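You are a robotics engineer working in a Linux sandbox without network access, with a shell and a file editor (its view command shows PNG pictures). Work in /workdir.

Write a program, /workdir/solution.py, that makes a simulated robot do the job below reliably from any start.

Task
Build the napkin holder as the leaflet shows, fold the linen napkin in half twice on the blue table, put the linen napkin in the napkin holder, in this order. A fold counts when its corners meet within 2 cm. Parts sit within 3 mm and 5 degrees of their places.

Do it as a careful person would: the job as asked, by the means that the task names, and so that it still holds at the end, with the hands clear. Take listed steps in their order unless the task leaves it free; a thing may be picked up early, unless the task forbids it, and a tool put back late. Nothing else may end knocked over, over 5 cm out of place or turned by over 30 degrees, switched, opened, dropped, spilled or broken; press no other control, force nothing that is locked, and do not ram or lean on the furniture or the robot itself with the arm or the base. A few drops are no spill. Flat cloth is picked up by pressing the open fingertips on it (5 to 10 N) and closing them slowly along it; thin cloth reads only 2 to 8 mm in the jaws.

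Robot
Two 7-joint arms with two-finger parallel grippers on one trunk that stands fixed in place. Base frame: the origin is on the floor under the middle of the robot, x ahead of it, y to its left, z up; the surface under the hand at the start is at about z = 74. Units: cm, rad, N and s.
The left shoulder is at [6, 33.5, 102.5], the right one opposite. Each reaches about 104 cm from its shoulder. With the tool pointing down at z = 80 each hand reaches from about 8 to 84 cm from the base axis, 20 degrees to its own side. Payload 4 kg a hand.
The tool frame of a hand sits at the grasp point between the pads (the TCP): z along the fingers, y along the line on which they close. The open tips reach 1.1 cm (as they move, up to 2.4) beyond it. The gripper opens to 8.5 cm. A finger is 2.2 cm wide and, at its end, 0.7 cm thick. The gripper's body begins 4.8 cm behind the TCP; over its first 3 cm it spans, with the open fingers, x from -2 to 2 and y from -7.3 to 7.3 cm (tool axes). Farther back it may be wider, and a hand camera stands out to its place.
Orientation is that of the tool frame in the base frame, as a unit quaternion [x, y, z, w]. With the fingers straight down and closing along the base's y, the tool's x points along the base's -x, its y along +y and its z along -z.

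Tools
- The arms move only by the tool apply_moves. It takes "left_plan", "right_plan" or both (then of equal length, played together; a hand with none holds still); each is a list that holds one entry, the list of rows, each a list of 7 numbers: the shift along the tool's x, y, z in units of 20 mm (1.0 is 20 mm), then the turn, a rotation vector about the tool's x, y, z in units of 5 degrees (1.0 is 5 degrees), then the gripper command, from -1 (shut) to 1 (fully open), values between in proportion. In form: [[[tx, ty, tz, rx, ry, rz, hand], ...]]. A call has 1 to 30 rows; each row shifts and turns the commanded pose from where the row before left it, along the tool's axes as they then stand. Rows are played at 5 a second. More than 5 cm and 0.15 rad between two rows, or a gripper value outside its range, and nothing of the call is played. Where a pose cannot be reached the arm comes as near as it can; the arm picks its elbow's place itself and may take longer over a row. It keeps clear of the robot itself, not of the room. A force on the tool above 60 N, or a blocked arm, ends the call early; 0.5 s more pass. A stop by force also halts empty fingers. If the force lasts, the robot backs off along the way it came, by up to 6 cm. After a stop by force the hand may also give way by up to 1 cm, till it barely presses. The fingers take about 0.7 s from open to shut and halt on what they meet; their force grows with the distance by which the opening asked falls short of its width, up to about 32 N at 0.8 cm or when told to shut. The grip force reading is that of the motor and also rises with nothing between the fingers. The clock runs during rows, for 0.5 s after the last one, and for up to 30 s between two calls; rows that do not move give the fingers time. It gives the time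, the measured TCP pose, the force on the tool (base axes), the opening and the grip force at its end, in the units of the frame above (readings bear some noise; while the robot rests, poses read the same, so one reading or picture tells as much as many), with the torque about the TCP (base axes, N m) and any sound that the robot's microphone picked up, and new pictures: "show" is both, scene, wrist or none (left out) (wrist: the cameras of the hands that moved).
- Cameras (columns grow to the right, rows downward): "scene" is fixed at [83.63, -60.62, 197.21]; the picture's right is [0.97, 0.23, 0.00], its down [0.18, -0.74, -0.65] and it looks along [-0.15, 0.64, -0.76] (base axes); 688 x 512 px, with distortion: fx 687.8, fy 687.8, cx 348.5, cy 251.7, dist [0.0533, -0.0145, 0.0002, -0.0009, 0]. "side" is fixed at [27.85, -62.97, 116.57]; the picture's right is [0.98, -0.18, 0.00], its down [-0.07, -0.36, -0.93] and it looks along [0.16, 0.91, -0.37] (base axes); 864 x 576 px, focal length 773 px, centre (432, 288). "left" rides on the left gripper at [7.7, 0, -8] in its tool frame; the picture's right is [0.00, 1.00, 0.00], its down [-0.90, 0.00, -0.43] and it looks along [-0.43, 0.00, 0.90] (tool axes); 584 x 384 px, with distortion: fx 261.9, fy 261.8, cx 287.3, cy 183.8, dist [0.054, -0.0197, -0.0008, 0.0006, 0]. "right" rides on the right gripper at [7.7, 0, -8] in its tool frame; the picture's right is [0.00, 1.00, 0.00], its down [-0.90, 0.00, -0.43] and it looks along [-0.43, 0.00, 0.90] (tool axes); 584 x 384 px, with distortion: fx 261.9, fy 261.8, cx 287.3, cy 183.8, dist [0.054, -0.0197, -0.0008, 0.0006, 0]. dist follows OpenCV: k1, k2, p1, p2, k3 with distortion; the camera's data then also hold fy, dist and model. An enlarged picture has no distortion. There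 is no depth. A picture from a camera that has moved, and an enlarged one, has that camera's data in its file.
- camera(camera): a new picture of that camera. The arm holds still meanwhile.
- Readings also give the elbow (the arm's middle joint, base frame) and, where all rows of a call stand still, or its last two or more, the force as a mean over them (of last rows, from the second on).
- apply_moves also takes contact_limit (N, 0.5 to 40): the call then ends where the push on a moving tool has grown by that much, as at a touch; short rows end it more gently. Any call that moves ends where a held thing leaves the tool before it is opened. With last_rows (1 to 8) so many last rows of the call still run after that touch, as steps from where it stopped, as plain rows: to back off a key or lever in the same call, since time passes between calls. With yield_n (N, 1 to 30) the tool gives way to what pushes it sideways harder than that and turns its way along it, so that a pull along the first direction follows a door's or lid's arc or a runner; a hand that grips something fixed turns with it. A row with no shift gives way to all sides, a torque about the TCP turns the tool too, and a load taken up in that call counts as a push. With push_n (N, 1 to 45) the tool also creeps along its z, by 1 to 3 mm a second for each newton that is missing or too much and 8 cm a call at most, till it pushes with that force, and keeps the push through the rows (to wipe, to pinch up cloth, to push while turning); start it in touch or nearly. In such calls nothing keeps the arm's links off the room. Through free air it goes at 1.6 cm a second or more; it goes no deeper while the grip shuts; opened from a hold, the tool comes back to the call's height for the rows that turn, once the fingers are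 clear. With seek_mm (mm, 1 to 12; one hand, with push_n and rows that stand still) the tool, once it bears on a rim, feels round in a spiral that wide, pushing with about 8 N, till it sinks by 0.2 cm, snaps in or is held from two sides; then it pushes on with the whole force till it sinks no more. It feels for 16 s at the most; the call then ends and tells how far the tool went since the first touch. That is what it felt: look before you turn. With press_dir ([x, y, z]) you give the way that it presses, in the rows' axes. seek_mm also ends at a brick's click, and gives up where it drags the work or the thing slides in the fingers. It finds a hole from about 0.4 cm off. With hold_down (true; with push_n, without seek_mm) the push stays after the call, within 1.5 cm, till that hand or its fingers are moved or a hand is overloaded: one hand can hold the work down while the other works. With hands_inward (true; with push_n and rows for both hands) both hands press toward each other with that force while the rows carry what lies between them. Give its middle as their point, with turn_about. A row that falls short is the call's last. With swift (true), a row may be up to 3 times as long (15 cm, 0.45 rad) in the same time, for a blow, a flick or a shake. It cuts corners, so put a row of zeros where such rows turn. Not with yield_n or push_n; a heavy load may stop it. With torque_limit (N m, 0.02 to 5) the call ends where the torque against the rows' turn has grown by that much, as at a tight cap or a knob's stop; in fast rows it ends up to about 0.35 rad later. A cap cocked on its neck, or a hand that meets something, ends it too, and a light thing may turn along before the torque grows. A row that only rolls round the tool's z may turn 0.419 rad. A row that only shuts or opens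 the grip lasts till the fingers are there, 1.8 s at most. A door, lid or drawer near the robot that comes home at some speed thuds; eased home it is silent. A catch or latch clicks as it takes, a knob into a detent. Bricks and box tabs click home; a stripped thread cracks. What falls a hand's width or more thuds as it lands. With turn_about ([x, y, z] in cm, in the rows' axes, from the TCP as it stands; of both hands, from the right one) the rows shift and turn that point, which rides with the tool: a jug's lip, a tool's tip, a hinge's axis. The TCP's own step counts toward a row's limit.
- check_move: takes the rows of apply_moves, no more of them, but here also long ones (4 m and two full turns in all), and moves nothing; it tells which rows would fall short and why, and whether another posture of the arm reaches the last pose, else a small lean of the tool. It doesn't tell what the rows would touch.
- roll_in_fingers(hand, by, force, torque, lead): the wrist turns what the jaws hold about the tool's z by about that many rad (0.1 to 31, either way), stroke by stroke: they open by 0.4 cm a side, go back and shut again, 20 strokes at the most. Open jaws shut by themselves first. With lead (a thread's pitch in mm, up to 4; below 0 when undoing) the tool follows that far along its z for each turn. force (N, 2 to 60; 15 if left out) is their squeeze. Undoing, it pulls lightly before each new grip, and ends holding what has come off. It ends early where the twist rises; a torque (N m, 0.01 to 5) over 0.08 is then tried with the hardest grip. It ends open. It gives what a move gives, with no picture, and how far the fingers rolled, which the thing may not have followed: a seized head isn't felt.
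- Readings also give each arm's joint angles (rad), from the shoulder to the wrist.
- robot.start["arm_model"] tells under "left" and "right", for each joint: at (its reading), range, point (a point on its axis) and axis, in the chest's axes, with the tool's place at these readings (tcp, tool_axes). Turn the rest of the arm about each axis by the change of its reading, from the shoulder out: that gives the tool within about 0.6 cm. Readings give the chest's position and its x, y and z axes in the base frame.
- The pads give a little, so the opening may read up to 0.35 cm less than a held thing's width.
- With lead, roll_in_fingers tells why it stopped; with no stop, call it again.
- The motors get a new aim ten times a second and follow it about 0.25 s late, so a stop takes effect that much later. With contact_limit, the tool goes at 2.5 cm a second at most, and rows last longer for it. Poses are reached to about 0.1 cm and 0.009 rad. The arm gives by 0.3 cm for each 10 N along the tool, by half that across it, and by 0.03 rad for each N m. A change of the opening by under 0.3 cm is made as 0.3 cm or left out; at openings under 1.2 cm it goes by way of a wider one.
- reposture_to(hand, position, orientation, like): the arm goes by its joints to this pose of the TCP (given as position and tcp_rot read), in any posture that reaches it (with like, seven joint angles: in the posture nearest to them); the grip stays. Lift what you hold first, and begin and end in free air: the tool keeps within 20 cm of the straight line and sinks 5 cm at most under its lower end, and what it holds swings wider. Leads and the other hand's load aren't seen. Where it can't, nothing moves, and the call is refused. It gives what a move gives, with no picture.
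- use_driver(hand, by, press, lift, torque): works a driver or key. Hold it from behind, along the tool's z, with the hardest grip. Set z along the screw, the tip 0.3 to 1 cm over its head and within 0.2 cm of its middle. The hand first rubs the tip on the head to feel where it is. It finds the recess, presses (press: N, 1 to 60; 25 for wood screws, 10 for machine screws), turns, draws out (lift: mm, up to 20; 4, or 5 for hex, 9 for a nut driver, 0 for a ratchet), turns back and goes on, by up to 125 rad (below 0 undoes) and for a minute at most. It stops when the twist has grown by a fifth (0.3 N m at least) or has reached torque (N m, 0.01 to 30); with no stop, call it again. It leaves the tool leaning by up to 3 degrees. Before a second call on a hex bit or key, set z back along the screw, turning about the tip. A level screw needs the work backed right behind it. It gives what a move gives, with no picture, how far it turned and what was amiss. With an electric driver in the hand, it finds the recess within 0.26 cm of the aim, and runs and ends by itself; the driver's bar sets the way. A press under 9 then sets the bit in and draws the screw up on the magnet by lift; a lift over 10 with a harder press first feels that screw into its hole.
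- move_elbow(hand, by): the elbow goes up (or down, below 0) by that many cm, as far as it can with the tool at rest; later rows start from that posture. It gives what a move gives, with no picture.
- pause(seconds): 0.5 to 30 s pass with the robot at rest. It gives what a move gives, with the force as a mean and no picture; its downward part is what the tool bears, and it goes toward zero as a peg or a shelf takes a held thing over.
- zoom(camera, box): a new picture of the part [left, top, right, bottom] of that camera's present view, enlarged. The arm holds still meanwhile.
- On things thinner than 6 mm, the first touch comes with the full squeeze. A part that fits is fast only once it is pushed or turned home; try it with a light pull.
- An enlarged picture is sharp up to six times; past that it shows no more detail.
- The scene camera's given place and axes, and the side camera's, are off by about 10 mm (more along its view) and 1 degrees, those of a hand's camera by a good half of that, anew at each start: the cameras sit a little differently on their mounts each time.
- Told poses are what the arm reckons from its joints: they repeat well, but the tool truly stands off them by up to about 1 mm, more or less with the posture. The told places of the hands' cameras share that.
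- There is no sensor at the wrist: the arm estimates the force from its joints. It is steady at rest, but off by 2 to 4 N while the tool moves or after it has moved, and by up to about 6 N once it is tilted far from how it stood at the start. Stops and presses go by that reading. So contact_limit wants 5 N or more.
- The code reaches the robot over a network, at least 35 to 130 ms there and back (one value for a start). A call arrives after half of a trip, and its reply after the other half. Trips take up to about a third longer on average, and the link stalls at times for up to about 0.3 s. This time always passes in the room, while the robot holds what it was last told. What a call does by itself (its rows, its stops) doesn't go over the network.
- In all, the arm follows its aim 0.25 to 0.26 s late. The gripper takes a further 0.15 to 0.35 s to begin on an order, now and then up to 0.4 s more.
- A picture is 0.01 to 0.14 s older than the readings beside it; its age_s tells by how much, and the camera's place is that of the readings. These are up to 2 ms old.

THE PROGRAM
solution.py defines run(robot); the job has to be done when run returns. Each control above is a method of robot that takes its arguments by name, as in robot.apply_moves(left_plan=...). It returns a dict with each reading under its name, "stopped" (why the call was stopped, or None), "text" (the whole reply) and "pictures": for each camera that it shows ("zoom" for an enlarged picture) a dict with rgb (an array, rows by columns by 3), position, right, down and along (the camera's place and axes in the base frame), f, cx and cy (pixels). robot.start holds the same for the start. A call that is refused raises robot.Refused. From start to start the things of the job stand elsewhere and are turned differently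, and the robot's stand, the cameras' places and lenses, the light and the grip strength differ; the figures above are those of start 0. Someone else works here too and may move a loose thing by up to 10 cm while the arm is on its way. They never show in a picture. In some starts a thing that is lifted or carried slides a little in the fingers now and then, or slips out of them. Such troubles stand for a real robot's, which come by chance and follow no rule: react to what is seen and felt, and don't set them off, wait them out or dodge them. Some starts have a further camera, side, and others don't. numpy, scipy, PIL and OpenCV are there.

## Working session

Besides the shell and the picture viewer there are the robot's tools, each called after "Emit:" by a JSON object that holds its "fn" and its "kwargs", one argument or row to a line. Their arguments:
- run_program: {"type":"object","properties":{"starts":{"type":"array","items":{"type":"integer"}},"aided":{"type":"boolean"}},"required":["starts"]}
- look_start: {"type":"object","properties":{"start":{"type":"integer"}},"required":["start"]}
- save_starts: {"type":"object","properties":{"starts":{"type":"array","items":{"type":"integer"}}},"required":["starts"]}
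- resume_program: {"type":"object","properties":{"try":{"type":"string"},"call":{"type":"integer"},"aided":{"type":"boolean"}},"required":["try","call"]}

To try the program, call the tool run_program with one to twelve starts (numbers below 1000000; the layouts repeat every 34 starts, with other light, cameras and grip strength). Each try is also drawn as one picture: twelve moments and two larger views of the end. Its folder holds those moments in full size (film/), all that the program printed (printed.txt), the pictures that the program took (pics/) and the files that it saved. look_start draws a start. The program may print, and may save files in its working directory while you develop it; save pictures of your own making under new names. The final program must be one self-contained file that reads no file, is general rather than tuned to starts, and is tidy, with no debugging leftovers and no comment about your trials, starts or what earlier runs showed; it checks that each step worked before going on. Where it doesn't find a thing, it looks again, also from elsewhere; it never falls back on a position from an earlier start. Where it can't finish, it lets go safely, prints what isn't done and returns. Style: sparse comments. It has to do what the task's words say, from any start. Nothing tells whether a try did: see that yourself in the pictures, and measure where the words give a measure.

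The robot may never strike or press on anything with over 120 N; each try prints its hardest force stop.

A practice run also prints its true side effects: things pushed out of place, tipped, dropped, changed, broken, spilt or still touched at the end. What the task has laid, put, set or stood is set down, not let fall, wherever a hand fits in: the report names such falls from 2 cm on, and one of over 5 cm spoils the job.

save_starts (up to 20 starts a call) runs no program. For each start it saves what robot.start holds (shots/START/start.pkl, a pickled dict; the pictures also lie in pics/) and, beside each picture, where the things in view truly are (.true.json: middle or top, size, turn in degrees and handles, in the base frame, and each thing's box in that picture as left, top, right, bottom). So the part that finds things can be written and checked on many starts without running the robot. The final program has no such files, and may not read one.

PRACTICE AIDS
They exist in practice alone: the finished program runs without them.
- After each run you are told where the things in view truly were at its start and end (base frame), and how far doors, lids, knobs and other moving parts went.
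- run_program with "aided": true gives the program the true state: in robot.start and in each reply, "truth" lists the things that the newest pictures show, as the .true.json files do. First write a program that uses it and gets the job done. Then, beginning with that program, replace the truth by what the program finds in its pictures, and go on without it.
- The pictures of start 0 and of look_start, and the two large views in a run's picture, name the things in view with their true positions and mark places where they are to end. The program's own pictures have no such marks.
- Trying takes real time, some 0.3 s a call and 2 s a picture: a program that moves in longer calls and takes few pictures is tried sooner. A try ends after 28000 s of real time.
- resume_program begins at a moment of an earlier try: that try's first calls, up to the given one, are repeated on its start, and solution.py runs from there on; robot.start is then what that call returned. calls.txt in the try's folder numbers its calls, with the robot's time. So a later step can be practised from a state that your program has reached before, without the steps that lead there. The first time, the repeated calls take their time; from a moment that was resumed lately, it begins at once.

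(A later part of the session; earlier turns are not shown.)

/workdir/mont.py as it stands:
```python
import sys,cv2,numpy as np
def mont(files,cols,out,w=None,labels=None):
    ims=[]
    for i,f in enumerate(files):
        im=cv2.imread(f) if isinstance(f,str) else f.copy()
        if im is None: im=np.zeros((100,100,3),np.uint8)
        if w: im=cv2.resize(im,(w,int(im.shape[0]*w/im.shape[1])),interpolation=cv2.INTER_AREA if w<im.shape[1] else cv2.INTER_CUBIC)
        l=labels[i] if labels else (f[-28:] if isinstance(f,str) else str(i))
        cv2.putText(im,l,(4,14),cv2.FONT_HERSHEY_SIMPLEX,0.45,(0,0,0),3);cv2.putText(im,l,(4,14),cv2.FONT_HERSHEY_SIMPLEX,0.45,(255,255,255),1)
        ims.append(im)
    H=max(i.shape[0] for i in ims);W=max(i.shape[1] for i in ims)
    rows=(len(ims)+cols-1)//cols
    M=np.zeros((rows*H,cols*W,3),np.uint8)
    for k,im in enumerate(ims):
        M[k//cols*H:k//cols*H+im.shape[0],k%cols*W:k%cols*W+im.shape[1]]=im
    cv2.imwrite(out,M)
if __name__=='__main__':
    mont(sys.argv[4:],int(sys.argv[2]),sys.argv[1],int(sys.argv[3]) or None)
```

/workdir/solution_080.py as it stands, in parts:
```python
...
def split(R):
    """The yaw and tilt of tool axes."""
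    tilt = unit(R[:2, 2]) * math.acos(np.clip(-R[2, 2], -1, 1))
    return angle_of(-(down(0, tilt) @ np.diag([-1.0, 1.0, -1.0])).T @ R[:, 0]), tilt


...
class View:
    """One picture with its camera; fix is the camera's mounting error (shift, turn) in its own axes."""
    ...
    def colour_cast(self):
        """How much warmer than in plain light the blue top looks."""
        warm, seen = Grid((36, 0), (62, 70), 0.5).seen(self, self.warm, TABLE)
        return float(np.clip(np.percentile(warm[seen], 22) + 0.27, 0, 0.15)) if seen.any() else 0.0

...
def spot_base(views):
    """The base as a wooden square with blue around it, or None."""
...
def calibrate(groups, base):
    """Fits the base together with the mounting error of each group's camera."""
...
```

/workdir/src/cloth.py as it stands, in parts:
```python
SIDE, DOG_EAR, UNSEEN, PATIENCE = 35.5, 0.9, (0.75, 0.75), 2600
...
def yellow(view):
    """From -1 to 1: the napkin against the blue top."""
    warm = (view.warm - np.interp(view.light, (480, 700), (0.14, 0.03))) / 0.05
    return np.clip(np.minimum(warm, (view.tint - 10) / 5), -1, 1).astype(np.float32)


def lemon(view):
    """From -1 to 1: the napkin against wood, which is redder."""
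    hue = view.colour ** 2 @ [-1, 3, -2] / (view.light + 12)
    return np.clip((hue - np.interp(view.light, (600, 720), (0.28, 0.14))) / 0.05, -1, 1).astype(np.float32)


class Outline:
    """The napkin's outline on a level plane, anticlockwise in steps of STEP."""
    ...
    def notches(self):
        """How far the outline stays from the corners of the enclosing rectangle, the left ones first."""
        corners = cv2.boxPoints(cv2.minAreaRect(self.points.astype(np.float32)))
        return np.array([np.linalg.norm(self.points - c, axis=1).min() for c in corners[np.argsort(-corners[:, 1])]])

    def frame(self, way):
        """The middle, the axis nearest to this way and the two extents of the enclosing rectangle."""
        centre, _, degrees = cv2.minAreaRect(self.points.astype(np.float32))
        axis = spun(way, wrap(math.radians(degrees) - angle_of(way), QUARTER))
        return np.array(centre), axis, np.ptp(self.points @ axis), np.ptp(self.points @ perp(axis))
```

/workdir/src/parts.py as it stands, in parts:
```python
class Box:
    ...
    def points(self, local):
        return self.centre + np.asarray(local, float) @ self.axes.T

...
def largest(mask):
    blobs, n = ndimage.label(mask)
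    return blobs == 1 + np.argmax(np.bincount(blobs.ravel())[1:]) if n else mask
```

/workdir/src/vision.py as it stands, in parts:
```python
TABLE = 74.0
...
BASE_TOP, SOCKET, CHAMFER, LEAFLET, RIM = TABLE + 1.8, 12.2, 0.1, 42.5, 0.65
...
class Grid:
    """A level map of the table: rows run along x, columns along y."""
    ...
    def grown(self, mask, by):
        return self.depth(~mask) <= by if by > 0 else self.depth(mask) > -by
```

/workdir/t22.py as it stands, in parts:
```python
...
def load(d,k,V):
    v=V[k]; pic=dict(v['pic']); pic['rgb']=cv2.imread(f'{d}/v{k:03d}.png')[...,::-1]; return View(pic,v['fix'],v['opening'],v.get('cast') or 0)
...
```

```bash
cd /workdir && cat res.py | head -40; echo ---; cat sumry.py | head -40; echo ---; cat mk.sh; echo ---; cat final.py; echo ---; cat src/dbg.py; tail -30 log.txt
```

```text
def restore(robot, name):
    s=pickle.load(open('/workdir/states.pkl','rb'))[name]
    rig=Rig(robot); rig.left.fix,rig.right.fix=s['fix']['left'],s['fix']['right']
    room=Room.__new__(Room); room.__dict__.update(s['room']); room.grid=Grid((14, -22), (96, 112), 0.3); room.near=round((room.near-4.5)/5)*5+4.5
    b=Builder(rig); b.room=room; b.base=Box(BASE,s['base']['centre'],turn(UP,math.radians(s['base']['yaw']))); b.filled=GROOVES+HOLES
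    for a in (rig.left,rig.right): a.width=a.opening if a.opening>1.4 else 0
    return rig,b,Folder(b)
def snap(f,tag,cams='L'):
    rig=f.rig
    for c in cams:
        if c in 'LR': (rig.left if c=='L' else rig.right).look()
        else: rig.call('camera',camera={'S':'scene','D':'side'}[c])
    n=nap(rig); k=np.array(n['own_corners'])[ORDER] if n and ORDER else None
    st(rig,f"{tag} w {rig.left.opening} {rig.right.opening} tips {tip_of(rig.left)} {tip_of(rig.right)} j7 {rig.left.q[6]:.2f} {rig.right.q[6]:.2f} K {str(k.tolist()).replace(' ','') if k is not None else ''} top {n and n['top_z']}",'')
def order(rig):
    k=np.array(nap(rig)['own_corners']); near=np.argsort(k[:,0]); a,b=near[:2]
    for c,d in ((near[2],near[3]),(near[3],near[2])):
        if abs(a-d) in (1,3) and abs(b-c) in (1,3): ORDER[:]=[a,b,c,d]
---
import sys,re,glob
run=sys.argv[1]; mode=sys.argv[2] if len(sys.argv)>2 else 'f'
for d in sorted(glob.glob(f'runs/{run}_start*'),key=lambda d:int(d.split('start')[1])):
    L=open(d+'/log.txt').read().split('\n'); s=d.split('start')[1]
    head=' '.join(l.split(' Fri')[0].split(' Sat')[0][:26] for l in L if l.startswith(('variant','lane')))
    if mode=='s':
        o=[]
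        for l in L:
            m=re.match(r'\[(\d+)s c(\d+) v(\d+)\] (\S+) ?(.*)',l)
            if m:
                t,r=m[4],m[5]
                if t=='seen': o.append(f"v{m[3]}:{float(r.split()[1]):.2f}")
                elif t=='round': o.append('D' if int(r) else 'S')
                elif t=='mishap': o.append('!'+r.replace('the napkin was ','')[:9]+r[r.rfind(' w '):].replace(' w ','/').replace(' ','/'))
                elif t=='sweep': o.append('~'+r.split(',')[0][1:])
                elif t=='flat': o.append('FLAT')
                elif t=='end': o.append('END')
            elif 'TEXT' in l: o.append('T'+l.split()[1][0]+''.join(re.findall(r'joint (\d)',l)))
            elif 'Trouble:' in l or 'Error' in l: o.append(l[-30:])
        print(s,head,' '.join(o))
    else:
        print('==',s,head); pin=''
        for l in L:
            m=re.match(r'\[(\d+)s c(\d+) v(\d+)\] (\S+) ?(.*)',l)
            if not m: continue
            t,r=m[4],m[5]
            if t=='pinched': pin='pin '+' '.join(f'{a}/{b}' for a,b in re.findall(r'lean (\S+) F \S+ w (\S+)',r))
            if t=='unjam': pin+=' U'+r
            k=re.search(r'F[12] .*',r)
            if k and t in('hung','seen','end'):
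                sz=re.search(r'size (\S+ \S+)',r); kk=re.sub(r' +',' ',k[0]).replace('[ ','[').replace(' ]',']')
                if 'F1' in kk: kk=kk.split(' z ')[0]
                else: kk=kk.split(' z ')[0] if t=='hung' else kk.split(' top')[0]
                if t=='hung' and 'F1' in kk: continue
                print(f' c{m[2]} v{m[3]}',t,sz[1] if sz else pin if t=='hung' else '',kk)
---
cat src/base.py src/vision.py src/parts.py src/stray.py src/build.py src/cloth.py src/fold.py src/dbg.py "$@" > solution.py; python3 -m py_compile solution.py
---
import re,py_compile
text=''.join(open(f'src/{n}.py').read() for n in 'base vision parts stray build cloth fold'.split())
text=''.join(l for l in text.splitlines(True) if not re.match(r'\s*dbg\(',l))
assert 'dbg' not in text and 'truth' not in text
open('solution.py','w').write(text)
py_compile.compile('solution.py',doraise=True)
print(len(text.splitlines()),'lines')
---

import pickle, traceback, time
ORDER = []
T0 = time.time()
NAP = False
LOG = open('log.txt', 'w')
VIEWS = []
np.set_printoptions(precision=2, suppress=True, linewidth=200)
def log(*a):
    print(*a, file=LOG, flush=True)
def truth(rig, name):
    return [t for t in rig.last.get('truth', []) if t['name'] == name and 'centre' in t]
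def nap(rig):
    t = truth(rig, 'linen napkin')
    return t[0] if t else None
def st(rig, tag, arms='L'):
    o = f"[{rig.last['t']:.0f}s c{rig.calls} v{len(VIEWS)-1}] {tag}"
    for a in (rig.left, rig.right):
        if a.name[0].upper() in arms:
            o += f" {a.name[0].upper()} p={a.p} F={a.force} w={a.opening} gf={a.read('grip_force')}"
    n = nap(rig)
    if n and NAP: o += f" nap={n['own_corners']} open={n['lies_open']} top={n['top_z']}"
    log(o)
Rig.calls = 0
_call = Rig.call
def call(self, name, **kw):
    r = _call(self, name, **kw); self.calls += 1
    if 'short' in r['text'] or 'reach' in r['text']: log('   TEXT', ' | '.join(l for l in r['text'].split('\n') if 'short' in l or 'reach' in l)[:300], self.left.q, self.right.q, self.left.p, self.right.p, [x.name+':'+str(x.lineno) for x in traceback.extract_stack()[-6:-2]])
    if r.get('stopped') and ('force on the tool changed' not in r['stopped'] or 'contact_limit' not in kw): log('   STOP', r['stopped'][:200])
    if 'seek_mm' in kw: log('   SEEK', r['text'][:260].replace('\n', ' '))
    return r
Rig.call = call
_look = Arm.look
def look(self):
    v = _look(self); pic = dict(self.rig.last['pictures'][self.name]); pic['rgb'] = None
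    VIEWS.append(dict(arm=self.name, pic=pic, opening=self.opening, p=self.p, R=self.R, fix=self.fix, cast=self.cast, truth=self.rig.last.get('truth'), call=self.rig.calls))
    cv2.imwrite(f'v{len(VIEWS)-1:03d}.png', v.rgb[..., ::-1])
    pickle.dump(VIEWS, open('views.pkl', 'wb'))
    return v
Arm.look = look
def err(rig, box):
    name, per = {21.2: ('side slat', 180), 2.0: ('corner post', 90), 27.8: ('napkin holder', 90)}[box.size[0]]
    T = truth(rig, name)
    if not T: return f'at {box.centre}'
    t = min(T, key=lambda t: dist(t['centre'], box.centre))
    return f"err {box.centre - t['centre']} {wrap(math.degrees(box.yaw) - t['yaw'], per):.0f} tilt {t['tilt']}/{math.degrees(math.acos(min(1,abs(box.axes[2,2])))):.1f}"
def dbg(tag, self, *a):
    if tag == 'strays':
        for t, b, sh, sc, r in a[0][:3]: log(f'   stray {t:.2f} {sh:.2f} {sc:.2f}', b.centre, b.axes[2])
        return
    rig = self.rig
    if tag == 'cal': st(rig, f'cal {a[0]:.2f} {a[1][:, :3].ravel()} {err(rig, self.base)}', '')
    elif tag == 'parts':
        st(rig, 'parts ' + ' '.join(f'{b.size[0]}{b.centre}' for b in self.loose), '')
        T = {tuple(t['centre']): t for w in VIEWS[-9:] for t in w['truth'] or [] if t['name'] in ('side slat', 'corner post') and 'centre' in t}
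        for t in T.values():
            if all(dist(t['centre'], b.centre) > 0.5 for b in self.loose + self.seated()): log('   TRUE', t['name'], t['centre'], t['yaw'], t['tilt'])
        VIEWS[-1]['state'] = dict(base=self.base.__dict__, known=[b.__dict__ for b in self.loose + self.seated()], filled=list(self.filled)); pickle.dump(VIEWS, open('views.pkl', 'wb'))
    elif tag in ('base', 'part'): st(rig, f'{tag} {a[1]:.2f} {err(rig, a[0])}', '')
    elif tag == 'grasp':
        h = self.held_box(); VIEWS[-1]['held'] = (self.held.size, self.held.centre, self.held.axes)
        st(rig, f'{tag} {a[1]:.2f} {err(rig, a[0])} moved {a[0].centre - h.centre} {np.degrees(rotvec(h.axes.T @ a[0].axes))}', '')
    elif tag == 'hover': st(rig, f'hover {self.held_box().centre - a[0].centre} lean {np.linalg.norm(split(self.arm.R)[1]):.2f}')
    elif tag == 'seek': st(rig, f'seek {self.held_box().centre - a[0].centre}')
    elif tag == 'press': st(rig, f'press {a[1]:.2f}')
    elif tag == 'lifted': st(rig, tag)
    elif tag == 'seen':
        o = a[0]; M, n, l, w = o.frame(X); VIEWS[-1]['outline'] = o.points; pickle.dump(VIEWS, open('views.pkl', 'wb'))
        st(rig, f'seen area {o.area / SIDE ** 2:.3f} M {M} a {angle_of(n):.2f} size {l:.2f} {w:.2f} notch {o.notches()} hidden {np.sum(~o.seen)} {K(rig)}', '')
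    elif tag == 'curl':
        VIEWS[-1]['outline'] = a[0].points; VIEWS[-1]['corner'] = a[1]; pickle.dump(VIEWS, open('views.pkl', 'wb'))
        n = nap(rig); k = min(n['own_corners'], key=lambda k: dist(k[:2], a[1])) if n else None
        st(rig, f'curl {a[2]:.2f} {a[1]} true {k}', '')
    elif tag == 'pinched': st(rig, 'pinched ' + ' '.join(f'{arm.name[0]} {tip_of(arm)} lean {np.linalg.norm(split(R)[1]):.2f} F {arm.force[2]} w {arm.opening}' for arm, (p, R) in a[0].items()), '')
    elif tag in ('hung', 'in', 'end', 'got', 'combed'):
        if rig.last.get('truth') is not None: rig.left.look(); rig.right.look() if tag not in ('hung', 'combed') else 0
        st(rig, f'{tag} w {rig.left.opening} {rig.right.opening} {K(rig)}' + (f' tip {tip_of(rig.right)}' if tag == 'got' else ''), '')
    elif tag == 'took':
        if rig.last.get('truth') is not None: rig.left.look()
        n = nap(rig); k = np.array(n['own_corners'])[ORDER] if n and ORDER else None
        st(rig, f"took w {rig.left.opening} {rig.right.opening} tips {tip_of(rig.left)} {tip_of(rig.right)} K {str(k.tolist()).replace(' ','') if k is not None else ''} top {n and n['top_z']}", '')
    elif tag == 'flat':
        n = nap(rig)
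        if n:
            k = np.array(n['own_corners'])[:, :2]; ORDER[:] = [int(np.argmax(k @ w)) for w in ((-1, -1), (1, -1), (1, 1), (-1, 1))]
    elif tag == 'mishap': ORDER[:] = []; st(rig, f'mishap {a[0]} w {rig.left.opening} {rig.right.opening}', '')
    elif tag == 'stowed':
        o = a[0]; st(rig, 'stowed ' + (f"area {o.area / SIDE ** 2:.3f} size {o.frame(X)[2]:.2f} {o.frame(X)[3]:.2f} off {o.frame(X)[0] - self.base.centre[:2]} out {np.abs((o.points - self.base.centre[:2]) @ self.base.axes[:2, :2]).max():.1f}" if o else 'none') + f' {K(rig)}', '')
    elif tag == 'lowest': st(rig, f'lowest {a[0]} {a[1]:.2f} {K(rig)}', '')
    else: st(rig, tag + ' ' + ' '.join(map(str, a)), '')
def K(rig):
    n = nap(rig)
    if not n: return ''
    k = np.array(n['own_corners']); d = sorted(dist(k[i], k[j]) for i in range(4) for j in range(i))
    if ORDER:
        k = k[ORDER]
        if d[-1] > 20: return f"F1 near {(k[0] - k[1]).round(1)} far {(k[3] - k[2]).round(1)} z {k[:, 2]}"
        c = (k - k.mean(0)).round(1)
        return f"F2 max {d[-1]:.1f} x {c[:, 0]} y {c[:, 1]} z {k[:, 2]} top {n['top_z']}"
    return f"K {str(k.tolist()).replace(' ','')} pairs {d[0]:.1f} {d[1]:.1f} max {d[-1]:.1f} top {n['top_z']}"
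_legs = Arm.legs
def legs(self, goals, level=False):
    out = _legs(self, goals, level)
    if self.opening < 1.1 and self.opening > 0.05 and max(abs(l.change) for l in out) > 3.3: log('   LONG ROLL', self.name, [round(l.change, 1) for l in out], [x.name+':'+str(x.lineno) for x in traceback.extract_stack()[-6:-2]])
    return out
Arm.legs = legs
```

```bash
cd /workdir && cat recal.py; cat runs/080_start225/pics/358_right.json; grep -h "stowed" runs/0[67]*/log.txt | grep F2 | sed -E 's/ +/ /g' | awk '{for(i=1;i<=NF;i++) if($i=="max") m=$(i+1); a=$8;b=$9; print m, (a>b?a:b), (a>b?b:a), $6}' | sort -n | tail -50 | column -c 160
```

```text
import sys,glob,json,cv2,numpy as np
import solution_077 as S
from solution_077 import *
d=f'runs/{sys.argv[1]}/pics/'
fs=sorted((f for f in glob.glob(d+'*.png') if not f.split('/')[-1].startswith('000')),key=lambda f:int(f.split('/')[-1].split('_')[0]))
def pic(f):
    j=json.load(open(f[:-4]+'.json')); j['rgb']=cv2.imread(f)[...,::-1]; return j
print(json.load(open(fs[0][:-4]+'.json')))
R=[f for f in fs if 'right' in f][:5]; L=[f for f in fs if 'left' in f][:9]
cast={n:View(pic(g[0]),np.zeros(6),8.5).colour_cast() for n,g in (('r',R),('l',L))}
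theirs=[View(pic(f),np.zeros(6),8.5,cast['r']) for f in R]; ls=[View(pic(f),np.zeros(6),8.5,cast['l']) for f in L]
survey,ours=ls[:5],ls[5:]
base,fixes,share=calibrate([ours+survey,theirs],spot_base(ours[-2:]+theirs[-2:]))
room=Room(survey+ours+theirs)
print(cast,base.centre,base.yaw,fixes.round(5).tolist(),share,room.near,room.right,room.foot,room.back)
{"position": [60.41, 8.85, 114.17], "right": [0.8095, -0.5868, 0.0148], "down": [-0.5439, -0.7404, 0.3952], "along": [-0.2209, -0.3279, -0.9184], "f": 261.9, "cx": 287.3, "cy": 183.8, "fy": 261.8, "dist": [0.054, -0.0197, -0.0008, 0.0006, 0], "model": "radial", "age_s": 0.039}bash: column: command not found
```

```bash
cd /workdir && grep -h "stowed" runs/0[67]*/log.txt | grep F2 | python3 -c "
import sys,re
R=[]
for l in sys.stdin:
    m=re.search(r'area (\S+) size (\S+) (\S+).*F2 max (\S+)',l)
    if m: R.append((float(m[4]),max(float(m[2]),float(m[3])),min(float(m[2]),float(m[3])),float(m[1])))
print(len(R))
for r in sorted(R): print(r,end=' ')
"
cat > t55.py <<'E'
import sys,glob,json,cv2,numpy as np,pickle
from multiprocessing import Pool
from solution_080 import *
np.set_printoptions(precision=2,suppress=True,linewidth=200)
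def pic(f):
    j=json.load(open(f[:-4]+'.json')); j['rgb']=cv2.imread(f)[...,::-1]; return j
def one(d):
    fs=sorted((f for f in glob.glob(d+'/pics/*.png') if not f.split('/')[-1].startswith('000')),key=lambda f:int(f.split('/')[-1].split('_')[0]))
    R=[f for f in fs if 'right' in f]; L=[f for f in fs if 'left' in f]
    cast={n:View(pic(g[0]),np.zeros(6),8.5).colour_cast() for n,g in (('r',R),('l',L))}
    theirs=[View(pic(f),np.zeros(6),8.5,cast['r']) for f in R[:5]]; ls=[View(pic(f),np.zeros(6),8.5,cast['l']) for f in L[:9]]
    survey,ours=ls[:5],ls[5:]
    base,fixes,share=calibrate([ours+survey,theirs],spot_base(ours[-2:]+theirs[-2:]))
    return d,dict(cast=cast,fixes=fixes,share=share,R=R,L=L)
if __name__=='__main__':
    ds=sorted(glob.glob('runs/080_*')+glob.glob('runs/077_*'))
    with Pool(6) as p: out=dict(p.map(one,ds))
    pickle.dump(out,open('cal80.pkl','wb'))
    for d,o in out.items(): print(d,round(o['share'],2),end='; ')
E
nproc; time OMP_NUM_THREADS=1 python3 t55.py
```

```text
50
(0.5, 18.45, 18.01, 0.249) (0.6, 18.36, 17.92, 0.24) (0.6, 18.44, 17.84, 0.247) (0.7, 18.3, 18.3, 0.255) (0.7, 18.45, 18.0, 0.251) (0.8, 17.99, 17.5, 0.236) (0.8, 18.19, 18.07, 0.247) (0.8, 18.22, 18.06, 0.248) (0.8, 18.29, 18.19, 0.248) (0.8, 18.54, 18.45, 0.259) (0.8, 18.56, 18.24, 0.259) (0.9, 18.18, 18.04, 0.247) (0.9, 18.28, 17.96, 0.243) (0.9, 18.29, 18.13, 0.252) (0.9, 18.46, 18.4, 0.257) (0.9, 18.47, 18.27, 0.251) (0.9, 18.5, 18.4, 0.259) (1.0, 18.31, 18.02, 0.24) (1.1, 18.22, 17.97, 0.247) (1.1, 18.4, 18.14, 0.253) (1.3, 18.07, 18.04, 0.246) (1.3, 18.51, 18.24, 0.258) (1.4, 18.17, 17.92, 0.247) (1.4, 18.45, 17.4, 0.238) (1.4, 18.46, 18.03, 0.246) (1.4, 18.61, 17.84, 0.246) (1.5, 18.19, 17.26, 0.227) (1.5, 18.23, 17.78, 0.241) (1.5, 19.3, 18.01, 0.248) (1.6,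 18.15, 17.68, 0.24) (1.7, 18.11, 18.1, 0.253) (1.7, 18.8, 18.09, 0.251) (1.8, 18.17, 17.84, 0.246) (1.8, 18.48, 18.43, 0.253) (1.8, 18.61, 18.09, 0.242) (2.0, 18.94, 17.31, 0.234) (2.3, 18.22, 17.98, 0.244) (2.3, 19.2, 18.14, 0.255) (2.6, 18.06, 17.65, 0.238) (2.6, 19.02, 18.22, 0.262) (2.6, 19.16, 18.28, 0.266) (3.1, 18.2, 18.12, 0.245) (3.3, 18.71, 18.04, 0.252) (3.4, 18.14, 18.02, 0.243) (3.9, 18.93, 18.12, 0.261) (4.0, 18.41, 18.15, 0.244) (4.0, 19.5, 18.96, 0.257) (4.4, 18.19, 18.15, 0.247) (4.8, 20.62, 20.19, 0.277) (15.6, 19.2, 18.15, 0.258) 2
runs/077_start204 0.94; runs/077_start205 0.95; runs/077_start206 0.97; runs/077_start207 0.96; runs/077_start208 0.96; runs/077_start209 0.97; runs/077_start210 0.94; runs/077_start211 0.95; runs/077_start212 0.9; runs/077_start213 0.95; runs/077_start214 0.96; runs/077_start215 0.96; runs/080_start216 0.99; runs/080_start217 0.96; runs/080_start218 0.99; runs/080_start219 0.94; runs/080_start220 0.95; runs/080_start221 0.95; runs/080_start222 0.95; runs/080_start223 0.94; runs/080_start224 0.94; runs/080_start225 0.98; runs/080_start226 0.9; runs/080_start227 0.94; 
real	0m17.477s
user	0m29.340s
sys	0m3.771s
```

```bash
cd /workdir && cat > t56.py <<'E'
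import pickle
from t55 import *
from mont import mont
C=pickle.load(open('cal80.pkl','rb'))
TRUE={205:2.6,214:1.93,216:1.0,217:1.2,218:.6,219:.8,220:1.1,221:.9,222:.9,223:.8,224:1.3,225:2.4,226:.9,227:1.85}
g=Grid((20,-22),(96,70),0.15); ims=[];labs=[]
for d,o in C.items():
    s=int(d[-3:])
    v=View(pic(o['R'][-1]),o['fixes'][1],8.5,o['cast']['r'])
    layer,seen=g.seen(v,lemon(v),BASE_TOP+0.4)
    cloth=g.grown(g.grown((layer>0)&seen,-0.45),0.45)&(g.xy[...,1]<22)&(g.xy[...,1]>-12)&(g.xy[...,0]>35)&(g.xy[...,0]<75)
    O=Outline(g,largest(cloth),seen); M,n,l,w=O.frame(X)
    t=f"{s} true {TRUE.get(s,'   ')} IN {l:.2f} {w:.2f} a {O.area/SIDE**2:.3f} n {O.notches()}"
    G=Grid(M-11,M+11,0.07); im,_=G.seen(v,v.rgb[...,::-1].copy(),BASE_TOP+0.4); ims.append(im); labs.append(f"{s} {TRUE.get(s,'')}")
    for f in o['L'][-4:]:
        v=View(pic(f),o['fixes'][0],8.5,o['cast']['l'])
        layer,seen=g.seen(v,yellow(v),TABLE+0.15)
        m=(layer>0)&seen&(g.xy[...,1]>17.5)&(g.xy[...,0]<74)&(g.xy[...,0]>42)
        m2=largest(g.grown(g.grown(m,-0.6),0.6)); m=g.grown(m2,0.6)&m
        O=Outline(g,m,seen); M,n,l,w=O.frame(X)
        if 17<l<20 and 17<w<20 and np.all(O.seen) and O.points[:,0].min()>42.5: t+=f" | {l:.2f} {w:.2f} {O.notches()}"
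    print(t)
mont(ims,6,'v/a.jpg',260,labs)
E
python3 t56.py
```

```text
204 true     IN 18.17 18.11 a 0.252 n [0.67 0.65 0.37 0.34] | 18.04 18.75 [0.61 0.42 0.51 0.61]
205 true 2.6 IN 18.31 19.03 a 0.258 n [1.57 1.49 0.65 0.94] | 17.88 18.58 [0.93 0.39 1.37 0.5 ]
206 true     IN 18.46 18.01 a 0.249 n [0.46 1.11 0.59 0.59] | 18.33 18.78 [0.98 0.52 1.11 0.45]
207 true     IN 17.90 17.47 a 0.234 n [0.49 0.64 0.88 0.35] | 18.46 18.75 [1.07 0.57 0.75 0.44]
208 true     IN 18.76 17.90 a 0.251 n [0.33 0.6  0.98 0.5 ] | 17.73 18.75 [0.79 1.   0.7  0.35]
209 true     IN 18.31 17.90 a 0.247 n [1.   0.81 1.25 0.27] | 18.33 18.71 [0.63 0.59 0.78 0.48]
210 true     IN 18.30 17.99 a 0.246 n [0.44 0.88 0.91 0.44] | 18.68 18.53 [0.91 0.5  0.52 0.4 ]
211 true     IN 18.34 18.39 a 0.257 n [0.67 0.61 0.41 0.7 ] | 17.94 18.72 [0.55 0.57 0.82 0.55]
212 true     IN 17.85 18.15 a 0.246 n [0.16 1.3  0.67 0.34] | 18.06 18.62 [0.78 0.49 0.32 0.71]
213 true     IN 18.04 17.99 a 0.246 n [0.3  0.87 0.94 0.28] | 18.39 18.57 [0.77 0.59 0.92 0.39]
214 true 1.93 IN 18.41 17.94 a 0.249 n [0.54 0.8  1.19 0.62] | 18.04 18.62 [0.7  0.4  0.5  0.39]
215 true     IN 18.23 18.47 a 0.251 n [0.4  0.83 1.08 0.56] | 18.45 18.51 [0.61 0.57 0.99 0.43]
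216 true 1.0 IN 17.92 18.02 a 0.245 n [0.44 0.57 0.85 0.24] | 18.55 18.47 [0.89 0.47 0.65 0.43]
217 true 1.2 IN 18.34 17.73 a 0.243 n [0.98 0.85 0.55 0.46] | 18.40 18.79 [0.74 0.41 1.28 0.49]
218 true 0.6 IN 18.38 18.34 a 0.258 n [0.69 0.38 0.76 0.5 ] | 18.54 18.64 [0.95 0.73 0.53 0.47]
219 true 0.8 IN 17.90 18.46 a 0.244 n [0.39 0.91 1.26 0.48] | 18.45 18.60 [0.77 0.57 0.75 0.42]
220 true 1.1 IN 18.07 17.61 a 0.242 n [0.46 0.91 0.64 0.37] | 18.68 18.45 [0.63 0.75 0.86 0.61]
221 true 0.9 IN 18.00 17.85 a 0.244 n [0.68 0.7  0.89 0.57] | 18.61 18.40 [0.75 0.56 0.88 0.57]
222 true 0.9 IN 17.94 18.02 a 0.245 n [0.43 0.65 0.87 0.3 ] | 18.36 18.85 [0.72 0.59 0.8  0.39]
223 true 0.8 IN 18.58 18.31 a 0.255 n [0.65 0.58 0.89 0.73] | 18.01 18.49 [0.6  0.31 0.37 0.46]
224 true 1.3 IN 18.95 18.10 a 0.245 n [0.35 1.28 1.94 0.39] | 18.27 18.66 [0.78 0.44 0.34 0.67]
225 true 2.4 IN 18.22 19.50 a 0.268 n [0.98 0.94 0.67 0.56] | 18.27 18.46 [0.9  0.35 0.83 0.7 ]
226 true 0.9 IN 18.03 18.55 a 0.254 n [0.37 0.86 0.7  0.45] | 18.59 18.57 [0.96 0.44 0.49 0.44]
227 true 1.85 IN 18.44 17.95 a 0.246 n [0.62 0.96 1.01 0.51] | 18.51 18.89 [0.43 0.89 0.53 1.55]
```

View /workdir/v/a.jpg

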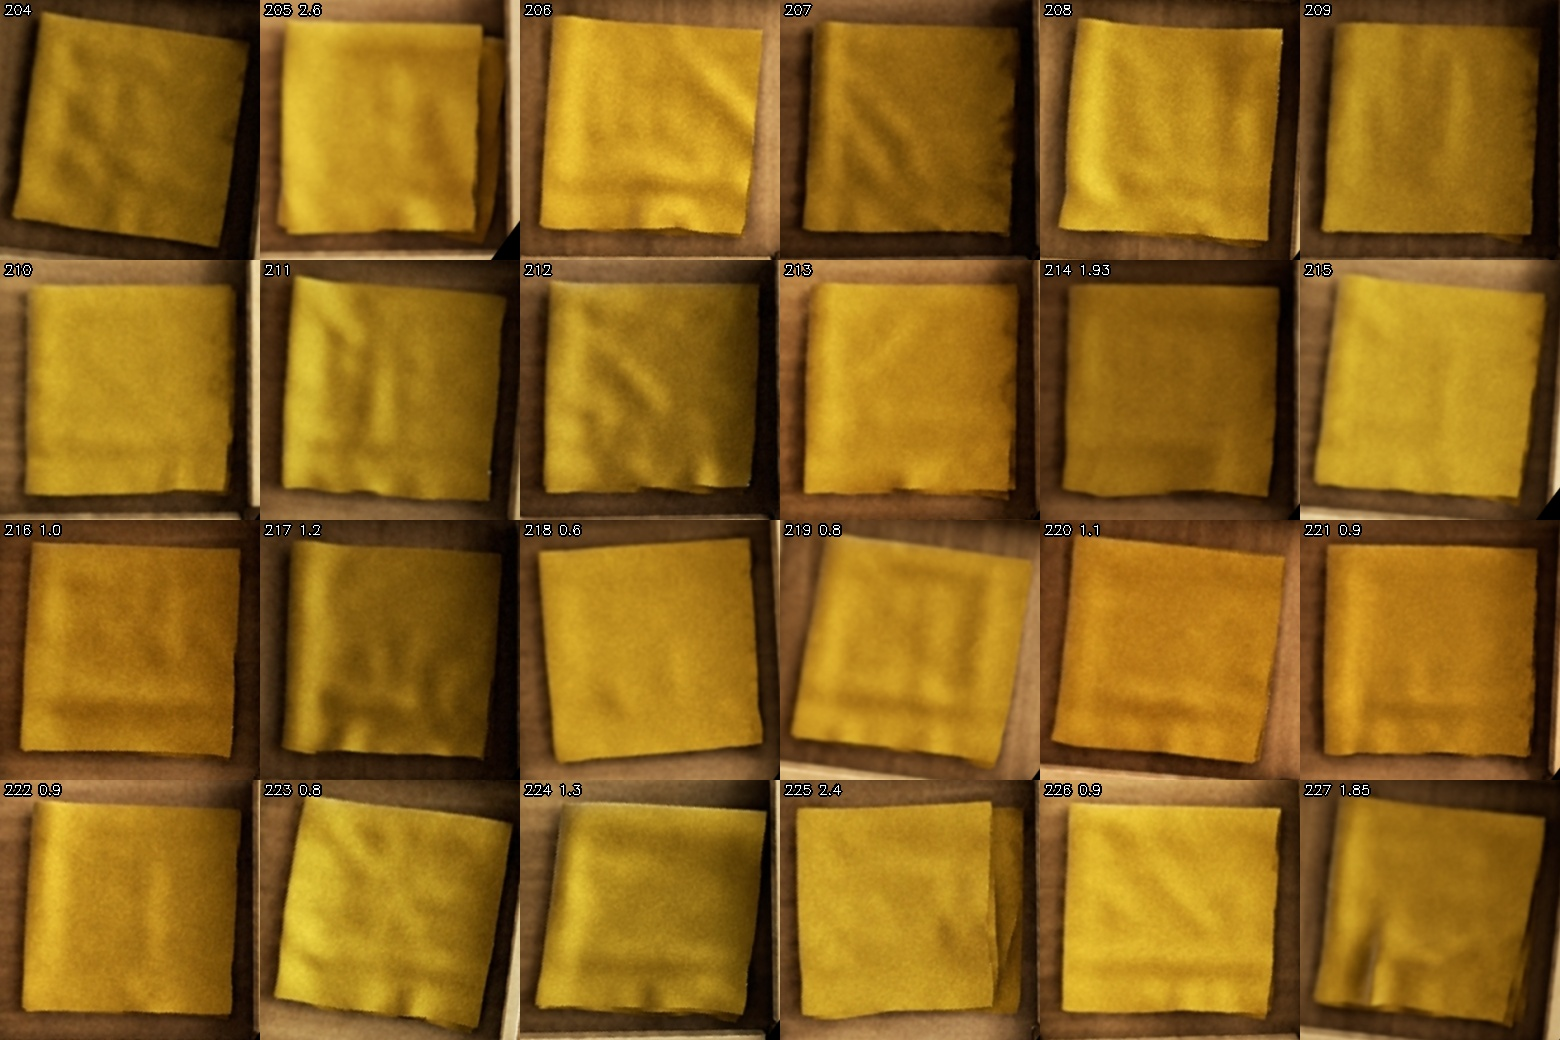

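```bash
cd /workdir && grep -l "in the holder\|over the holder" runs/*/log.txt | head -20; grep -H "Starting over: the napkin does not lie folded\|over the holder's side" runs/*/printed.txt | head -20; grep -n "fetch" exp*.py e?.py | head; cat exp_pat2.py; grep -n "PATIENCE" solution.py; ls -la --time-style=full-iso runs/080_start2*/printed.txt runs/080_start216/solution.py solution_080.py; cat runs/080_start2*/printed.txt
```

```text
runs/060_start110/log.txt
runs/060_start110/printed.txt:Starting over: the napkin does not lie folded in the holder
e8.py:41:                    self.fetch(stray)
import os
def ticket(tag):
    for k in range(100):
        try: os.mkdir(f'/tmp/ticket_{tag}_{k}'); return k
        except OSError: pass
def folder0(robot):
    rig = Rig(robot)
    rig.left.fix=np.array([0.23873, 0.34075, 0.53207, -0.00381, 0.00285, 0.00087]); rig.left.cast=0.0
    rig.right.fix=np.array([0.14831, 0.20833, -0.16477, -0.01054, -0.01021, -0.00785]); rig.right.cast=0.0738
    room=Room.__new__(Room); room.grid=grid=Grid((14, -22), (96, 112), 0.3); room.near=34.570; room.right=-9.4
    room.foot=np.array([78.2,43.4]); room.back=unit([1,0.06])
    level = np.dstack([grid.xy, np.full(grid.xy.shape[:2], TABLE)])
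    room.top = np.all((grid.xy > (room.near+.5, room.right)) & (grid.xy < (room.near + 64, 100)), -1) & (room.leaflet_gap(level) > 0.3)
    b=Builder(rig); b.room=room; b.base=Box(BASE,(53.1,5.0,74.9),turn(UP,-3.125)); b.filled=GROOVES+HOLES; b.loose=[]
    f=Folder(b); f.where=np.array([59.,41.]); return f
def zoom(f,name,P,r=70):
    v=f.left.look(); u,w=v.project(P); u=float(np.clip(u,r*1.5,583-r*1.5)); w=float(np.clip(w,r,383-r))
    z=f.rig.call('zoom',camera='left',box=[int(u-r*1.5),int(w-r),int(u+r*1.5),int(w+r)]); cv2.imwrite(name+'.png',z['pictures']['zoom']['rgb'][...,::-1])
def state(f,tag):
    f.left.look(); n=nap(f.rig); log(tag,f.rig.last['t'],n and (n['own_corners'],n['top_z'],K(f.rig)))
def pat(f,spot,yaw,width,force=7):
    left=f.left; p,R=pinch_pose(left,spot,yaw,width); left.width=width
    if dist(left.p,p)>8: left.via([raised(left,86),(at(p,86),R),(p+UP*3.5,R)])
    else: left.go(p+UP*3.5,R)
    left.go(p+UP*0.7,step=0.9); left.push(force,rows=5); log('  pat',tip_of(left),left.force); left.go(left.p+UP*3.5,step=1.5)
def run(robot):
    f=folder0(robot); left,right=f.hands
    try:
        o=f.see(34,0); state(f,'start'); ORDER[:]=[1,2,3,0]
        log(f.clearance(f.hem_pinches(np.array([56.,27]),np.array([56.,62]))[f.right],3.8,False))
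        f.look_in_holder(); f.right.go(*f.parked)
        f.lay_in(o); o=f.look_in_holder(); dbg('stowed',f,o)
    except Exception: log(traceback.format_exc())
1103:SIDE, DOG_EAR, UNSEEN, PATIENCE = 35.5, 0.9, (0.75, 0.75), 2600
1822:        while self.rig.last["t"] < PATIENCE:
1845:        while self.rig.last["t"] < PATIENCE:
-rw-r--r-- 1 agent agent   136 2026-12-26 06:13:08.315868834 +0000 runs/080_start216/printed.txt
-rw-r--r-- 1 agent agent 98868 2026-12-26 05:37:32.854244151 +0000 runs/080_start216/solution.py
-rw-r--r-- 1 agent agent   157 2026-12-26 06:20:04.151884032 +0000 runs/080_start217/printed.txt
-rw-r--r-- 1 agent agent    62 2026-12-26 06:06:06.311853410 +0000 runs/080_start218/printed.txt
-rw-r--r-- 1 agent agent   247 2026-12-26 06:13:57.271870623 +0000 runs/080_start219/printed.txt
-rw-r--r-- 1 agent agent    62 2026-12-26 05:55:44.447830681 +0000 runs/080_start220/printed.txt
-rw-r--r-- 1 agent agent    62 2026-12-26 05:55:22.395829875 +0000 runs/080_start221/printed.txt
-rw-r--r-- 1 agent agent    62 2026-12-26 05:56:08.443831558 +0000 runs/080_start222/printed.txt
-rw-r--r-- 1 agent agent   161 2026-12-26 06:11:06.839864394 +0000 runs/080_start223/printed.txt
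-rw-r--r-- 1 agent agent    62 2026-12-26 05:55:43.191830635 +0000 runs/080_start224/printed.txt
-rw-r--r-- 1 agent agent    62 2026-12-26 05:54:36.323828191 +0000 runs/080_start225/printed.txt
-rw-r--r-- 1 agent agent   335 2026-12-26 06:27:46.315900924 +0000 runs/080_start226/printed.txt
-rw-r--r-- 1 agent agent   305 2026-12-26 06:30:09.531906158 +0000 runs/080_start227/printed.txt
-rw-r--r-- 1 agent agent 98868 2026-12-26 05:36:37.596780185 +0000 solution_080.py
Starting over: a pinch came up empty
Starting over: a pinch came up empty
The holder is built, and the napkin lies in it, folded twice.
Starting over: the napkin was not carried as planned
Starting over: the first fold is not even
The holder is built, and the napkin lies in it, folded twice.
The holder is built, and the napkin lies in it, folded twice.
Starting over: a pinch came up empty
Starting over: the napkin was not carried as planned
Starting over: the first fold is not even
Starting over: the napkin was not carried as planned
The holder is built, and the napkin lies in it, folded twice.
The holder is built, and the napkin lies in it, folded twice.
The holder is built, and the napkin lies in it, folded twice.
The holder is built, and the napkin lies in it, folded twice.
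Starting over: the first fold is not even
Starting over: the napkin's lowest corner was not caught
The holder is built, and the napkin lies in it, folded twice.
The holder is built, and the napkin lies in it, folded twice.
The holder is built, and the napkin lies in it, folded twice.
Starting over: the napkin was not carried as planned
Starting over: the first fold is not even
Starting over: the napkin was not carried as planned
Starting over: the napkin's end could not be taken
Starting over: a pinch came up empty
Starting over: a pinch came up empty
The holder is built, and the napkin lies in it, folded twice.
Starting over: a pinch came up empty
Starting over: a pinch came up empty
Starting over: the napkin was not carried as planned
Starting over: a pinch came up empty
Starting over: the first fold is not even
Starting over: a pinch came up empty
The holder is built, and the napkin lies in it, folded twice.
```

```bash
cd /workdir && ls -la --time-style=full-iso runs/078_start205/ runs/079_start205 | grep -v "v0" ; wc -l runs/078_start205/calls.txt runs/079_start205/calls.txt; head -3 runs/078_start205/calls.txt; tail -1 runs/078_start205/calls.txt; cat runs/078_start205/log.txt | cut -c1-150 | head -20; python3 - <<'E'
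import pickle
o=pickle.load(open('cal80.pkl','rb'))['runs/080_start225']; print(o['cast'],o['fixes'].round(5).tolist())
E
cp solution_080.py /tmp/s.py; sed 's/solution_077/solution_080/g' recal.py > recal80.py; python3 recal80.py 080_start225 | tail -1; grep -n "ASIDE =\|ASIDE,\|BASE_TOP" solution.py | head -5
```

```text
runs/078_start205/:
total 6496
drwxr-xr-x   4 agent agent    4096 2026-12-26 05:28:31.959771015 +0000 .
drwxr-xr-x 267 agent agent   12288 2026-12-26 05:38:03.039791888 +0000 ..
-rw-r--r--   1 agent agent    7899 1970-01-01 00:00:00.000000000 +0000 calls.txt
drwxr-xr-x   2 agent agent    4096 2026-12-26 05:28:31.911771013 +0000 film
-rw-r--r--   1 agent agent 1636856 1970-01-01 00:00:00.000000000 +0000 film.png
-rw-r--r--   1 agent agent    2969 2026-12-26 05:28:01.031769885 +0000 log.txt
drwxr-xr-x   2 agent agent    4096 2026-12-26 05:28:00.724751533 +0000 pics
-rw-r--r--   1 agent agent       0 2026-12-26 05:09:29.404785442 +0000 printed.txt
-rw-r--r--   1 agent agent  273247 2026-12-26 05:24:27.491762080 +0000 side0.png
-rw-r--r--   1 agent agent  110022 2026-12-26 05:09:29.081133112 +0000 solution.py
-rw-r--r--   1 agent agent   57278 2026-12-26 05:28:00.756163571 +0000 views.pkl

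runs/079_start205:
total 5252
drwxr-xr-x   4 agent agent    4096 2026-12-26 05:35:58.255787327 +0000 .
drwxr-xr-x 267 agent agent   12288 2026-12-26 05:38:03.039791888 +0000 ..
-rw-r--r--   1 agent agent    7796 1970-01-01 00:00:00.000000000 +0000 calls.txt
drwxr-xr-x   2 agent agent    4096 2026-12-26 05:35:58.243787326 +0000 film
-rw-r--r--   1 agent agent 1238212 1970-01-01 00:00:00.000000000 +0000 film.png
-rw-r--r--   1 agent agent    2142 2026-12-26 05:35:31.851786362 +0000 log.txt
drwxr-xr-x   2 agent agent    4096 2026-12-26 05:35:31.558889891 +0000 pics
-rw-r--r--   1 agent agent       0 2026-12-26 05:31:52.677006927 +0000 printed.txt
-rw-r--r--   1 agent agent  109985 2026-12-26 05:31:52.326088608 +0000 solution.py
-rw-r--r--   1 agent agent   45992 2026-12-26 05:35:31.590730019 +0000 views.pkl
  351 runs/078_start205/calls.txt
  346 runs/079_start205/calls.txt
  697 total
1 0.1 s camera
2 3.1 s apply_moves
3 3.2 s camera
351 712.2 s camera
[595s c2 v0] seen area 0.251 M [59.87 32.98] a 0.00 size 18.00 18.75 notch [0.44 1.1  0.67 1.5 ] hidden 0 K [[67.2,41.8,74.1],[67.9,41.9,75.2],[66.7,4
start 595.3 ([[67.2, 41.8, 74.1], [67.9, 41.9, 75.2], [66.7, 42.4, 75.6], [67.3, 42.3, 74.2]], 75.9, 'K [[67.2,41.8,74.1],[67.9,41.9,75.2],[66.7,42.4,
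   TEXT left hand out of reach, approached as far as the arm can: row 7 (row 7: joint 4, 6 at its end (1 is at the shoulder); short by 0.8 cm and 0.03
[608s c9 v3] seen area 0.250 M [59.83 33.22] a 0.02 size 17.90 18.60 notch [1.01 0.41 1.26 0.5 ] hidden 0 K [[67.2,41.8,74.1],[67.9,41.9,75.2],[66.7,4
[625s c16 v4] seen area 0.252 M [48.61 32.93] a -0.03 size 18.47 18.36 notch [1.29 0.97 0.42 0.53] hidden 0 K [[40.5,41.0,74.1],[40.6,41.6,74.7],[39.8
[640s c23 v5] seen area 0.195 M [42.32 33.12] a 0.00 size 14.09 18.15 notch [0.29 1.33 0.08 0.57] hidden 92 K [[32.2,41.1,73.0],[31.5,41.9,74.4],[31.0
[640s c23 v5] corner [31.01 41.7 ] [48.88 42.  ] 17.55 [3.56 3.56]
[658s c31 v6] took w 0.33 0.29 tips [32.59 39.08 75.25] [32.62 26.71 75.21] K  top 76.7
[661s c33 v7] took w 0.33 0.29 tips [39.98 39.18 99.38] [39.96 27.16 99.05] K  top 101.2
[670s c36 v8] took w 0.33 0.29 tips [60.91 11.35 77.61] [60.73 -0.21 77.51] K  top 80.3
[683s c42 v9] base 0.86 err [ 0.08 -0.    0.  ] -0 tilt 0/0.0
[683s c42 v9] stowed area 0.242 size 18.34 18.77 off [0.99 1.23] out 10.5 K [[62.2,13.5,78.0],[63.2,14.4,76.4],[63.0,13.0,76.1],[62.4,13.6,77.5]] pair
  pat [56.85 11.25 76.21] [-0.2  0.4  6.1]
holder pat 4.5 695.1 ([[62.3, 13.9, 76.6], [63.2, 14.4, 76.2], [63.0, 13.0, 76.1], [62.5, 13.8, 76.3]], 78.3, 'K [[62.3,13.9,76.6],[63.2,14.4,76.2],[6
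  pat [56.81 12.71 76.2 ] [0.3 1.5 5.7]
holder pat 3.0 700.2 ([[62.3, 13.9, 76.5], [63.2, 14.4, 76.1], [63.0, 13.0, 76.0], [62.5, 13.8, 76.2]], 78.3, 'K [[62.3,13.9,76.5],[63.2,14.4,76.1],[6
  pat [56.68 13.88 76.17] [ 1.  -0.3  6. ]
holder pat 1.8 705.3 ([[62.3, 13.9, 76.4], [63.1, 14.5, 76.1], [63.0, 13.0, 76.0], [62.5, 13.8, 76.1]], 78.3, 'K [[62.3,13.9,76.4],[63.1,14.5,76.1],[6
[712s c61 v13] base 0.86 err [ 0.06 -0.01  0.  ] -0 tilt 0/0.0
[712s c61 v13] stowed area 0.246 size 18.22 18.65 off [1.07 1.17] out 10.4 K [[62.3,13.9,76.4],[63.1,14.5,76.1],[63.0,13.0,76.0],[62.5,13.8,76.1]] pai
{'r': 0.01922091841697693, 'l': 0.0} [[0.40485, -0.57654, 0.46158, -0.00113, -0.00176, -0.00144], [-0.83335, 0.36254, -0.89484, 0.00802, 0.00139, 0.00361]]
{'r': 0.01922091841697693, 'l': 0.0} [55.70592502 10.72419802 74.9       ] 0.1616033782431977 [[0.40485, -0.57654, 0.46158, -0.00113, -0.00176, -0.00144], [-0.83335, 0.36254, -0.89484, 0.00802, 0.00139, 0.00361]] 0.9782928623988226 34.3963483146068 -14.499999999999982 [78.2 39.2] [ 0.99920011 -0.03998933]
224:BASE_TOP, SOCKET, CHAMFER, LEAFLET, RIM = TABLE + 1.8, 12.2, 0.1, 42.5, 0.65
479:    layers = [grid.seen(v, np.clip((v.warm - 0.1) / 0.15, -1, 1), BASE_TOP) for v in views]
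609:    floors = (TABLE, BASE_TOP, BASE_TOP + 1.4, BASE_TOP + 2.8) if size is SLAT else (TABLE, BASE_TOP)
628:ASIDE = np.array([26.0, -34.0, 108.0]), down(-2.5)
858:        sunk = BASE_TOP - goal.centre[2] + goal.size[2] / 2
```

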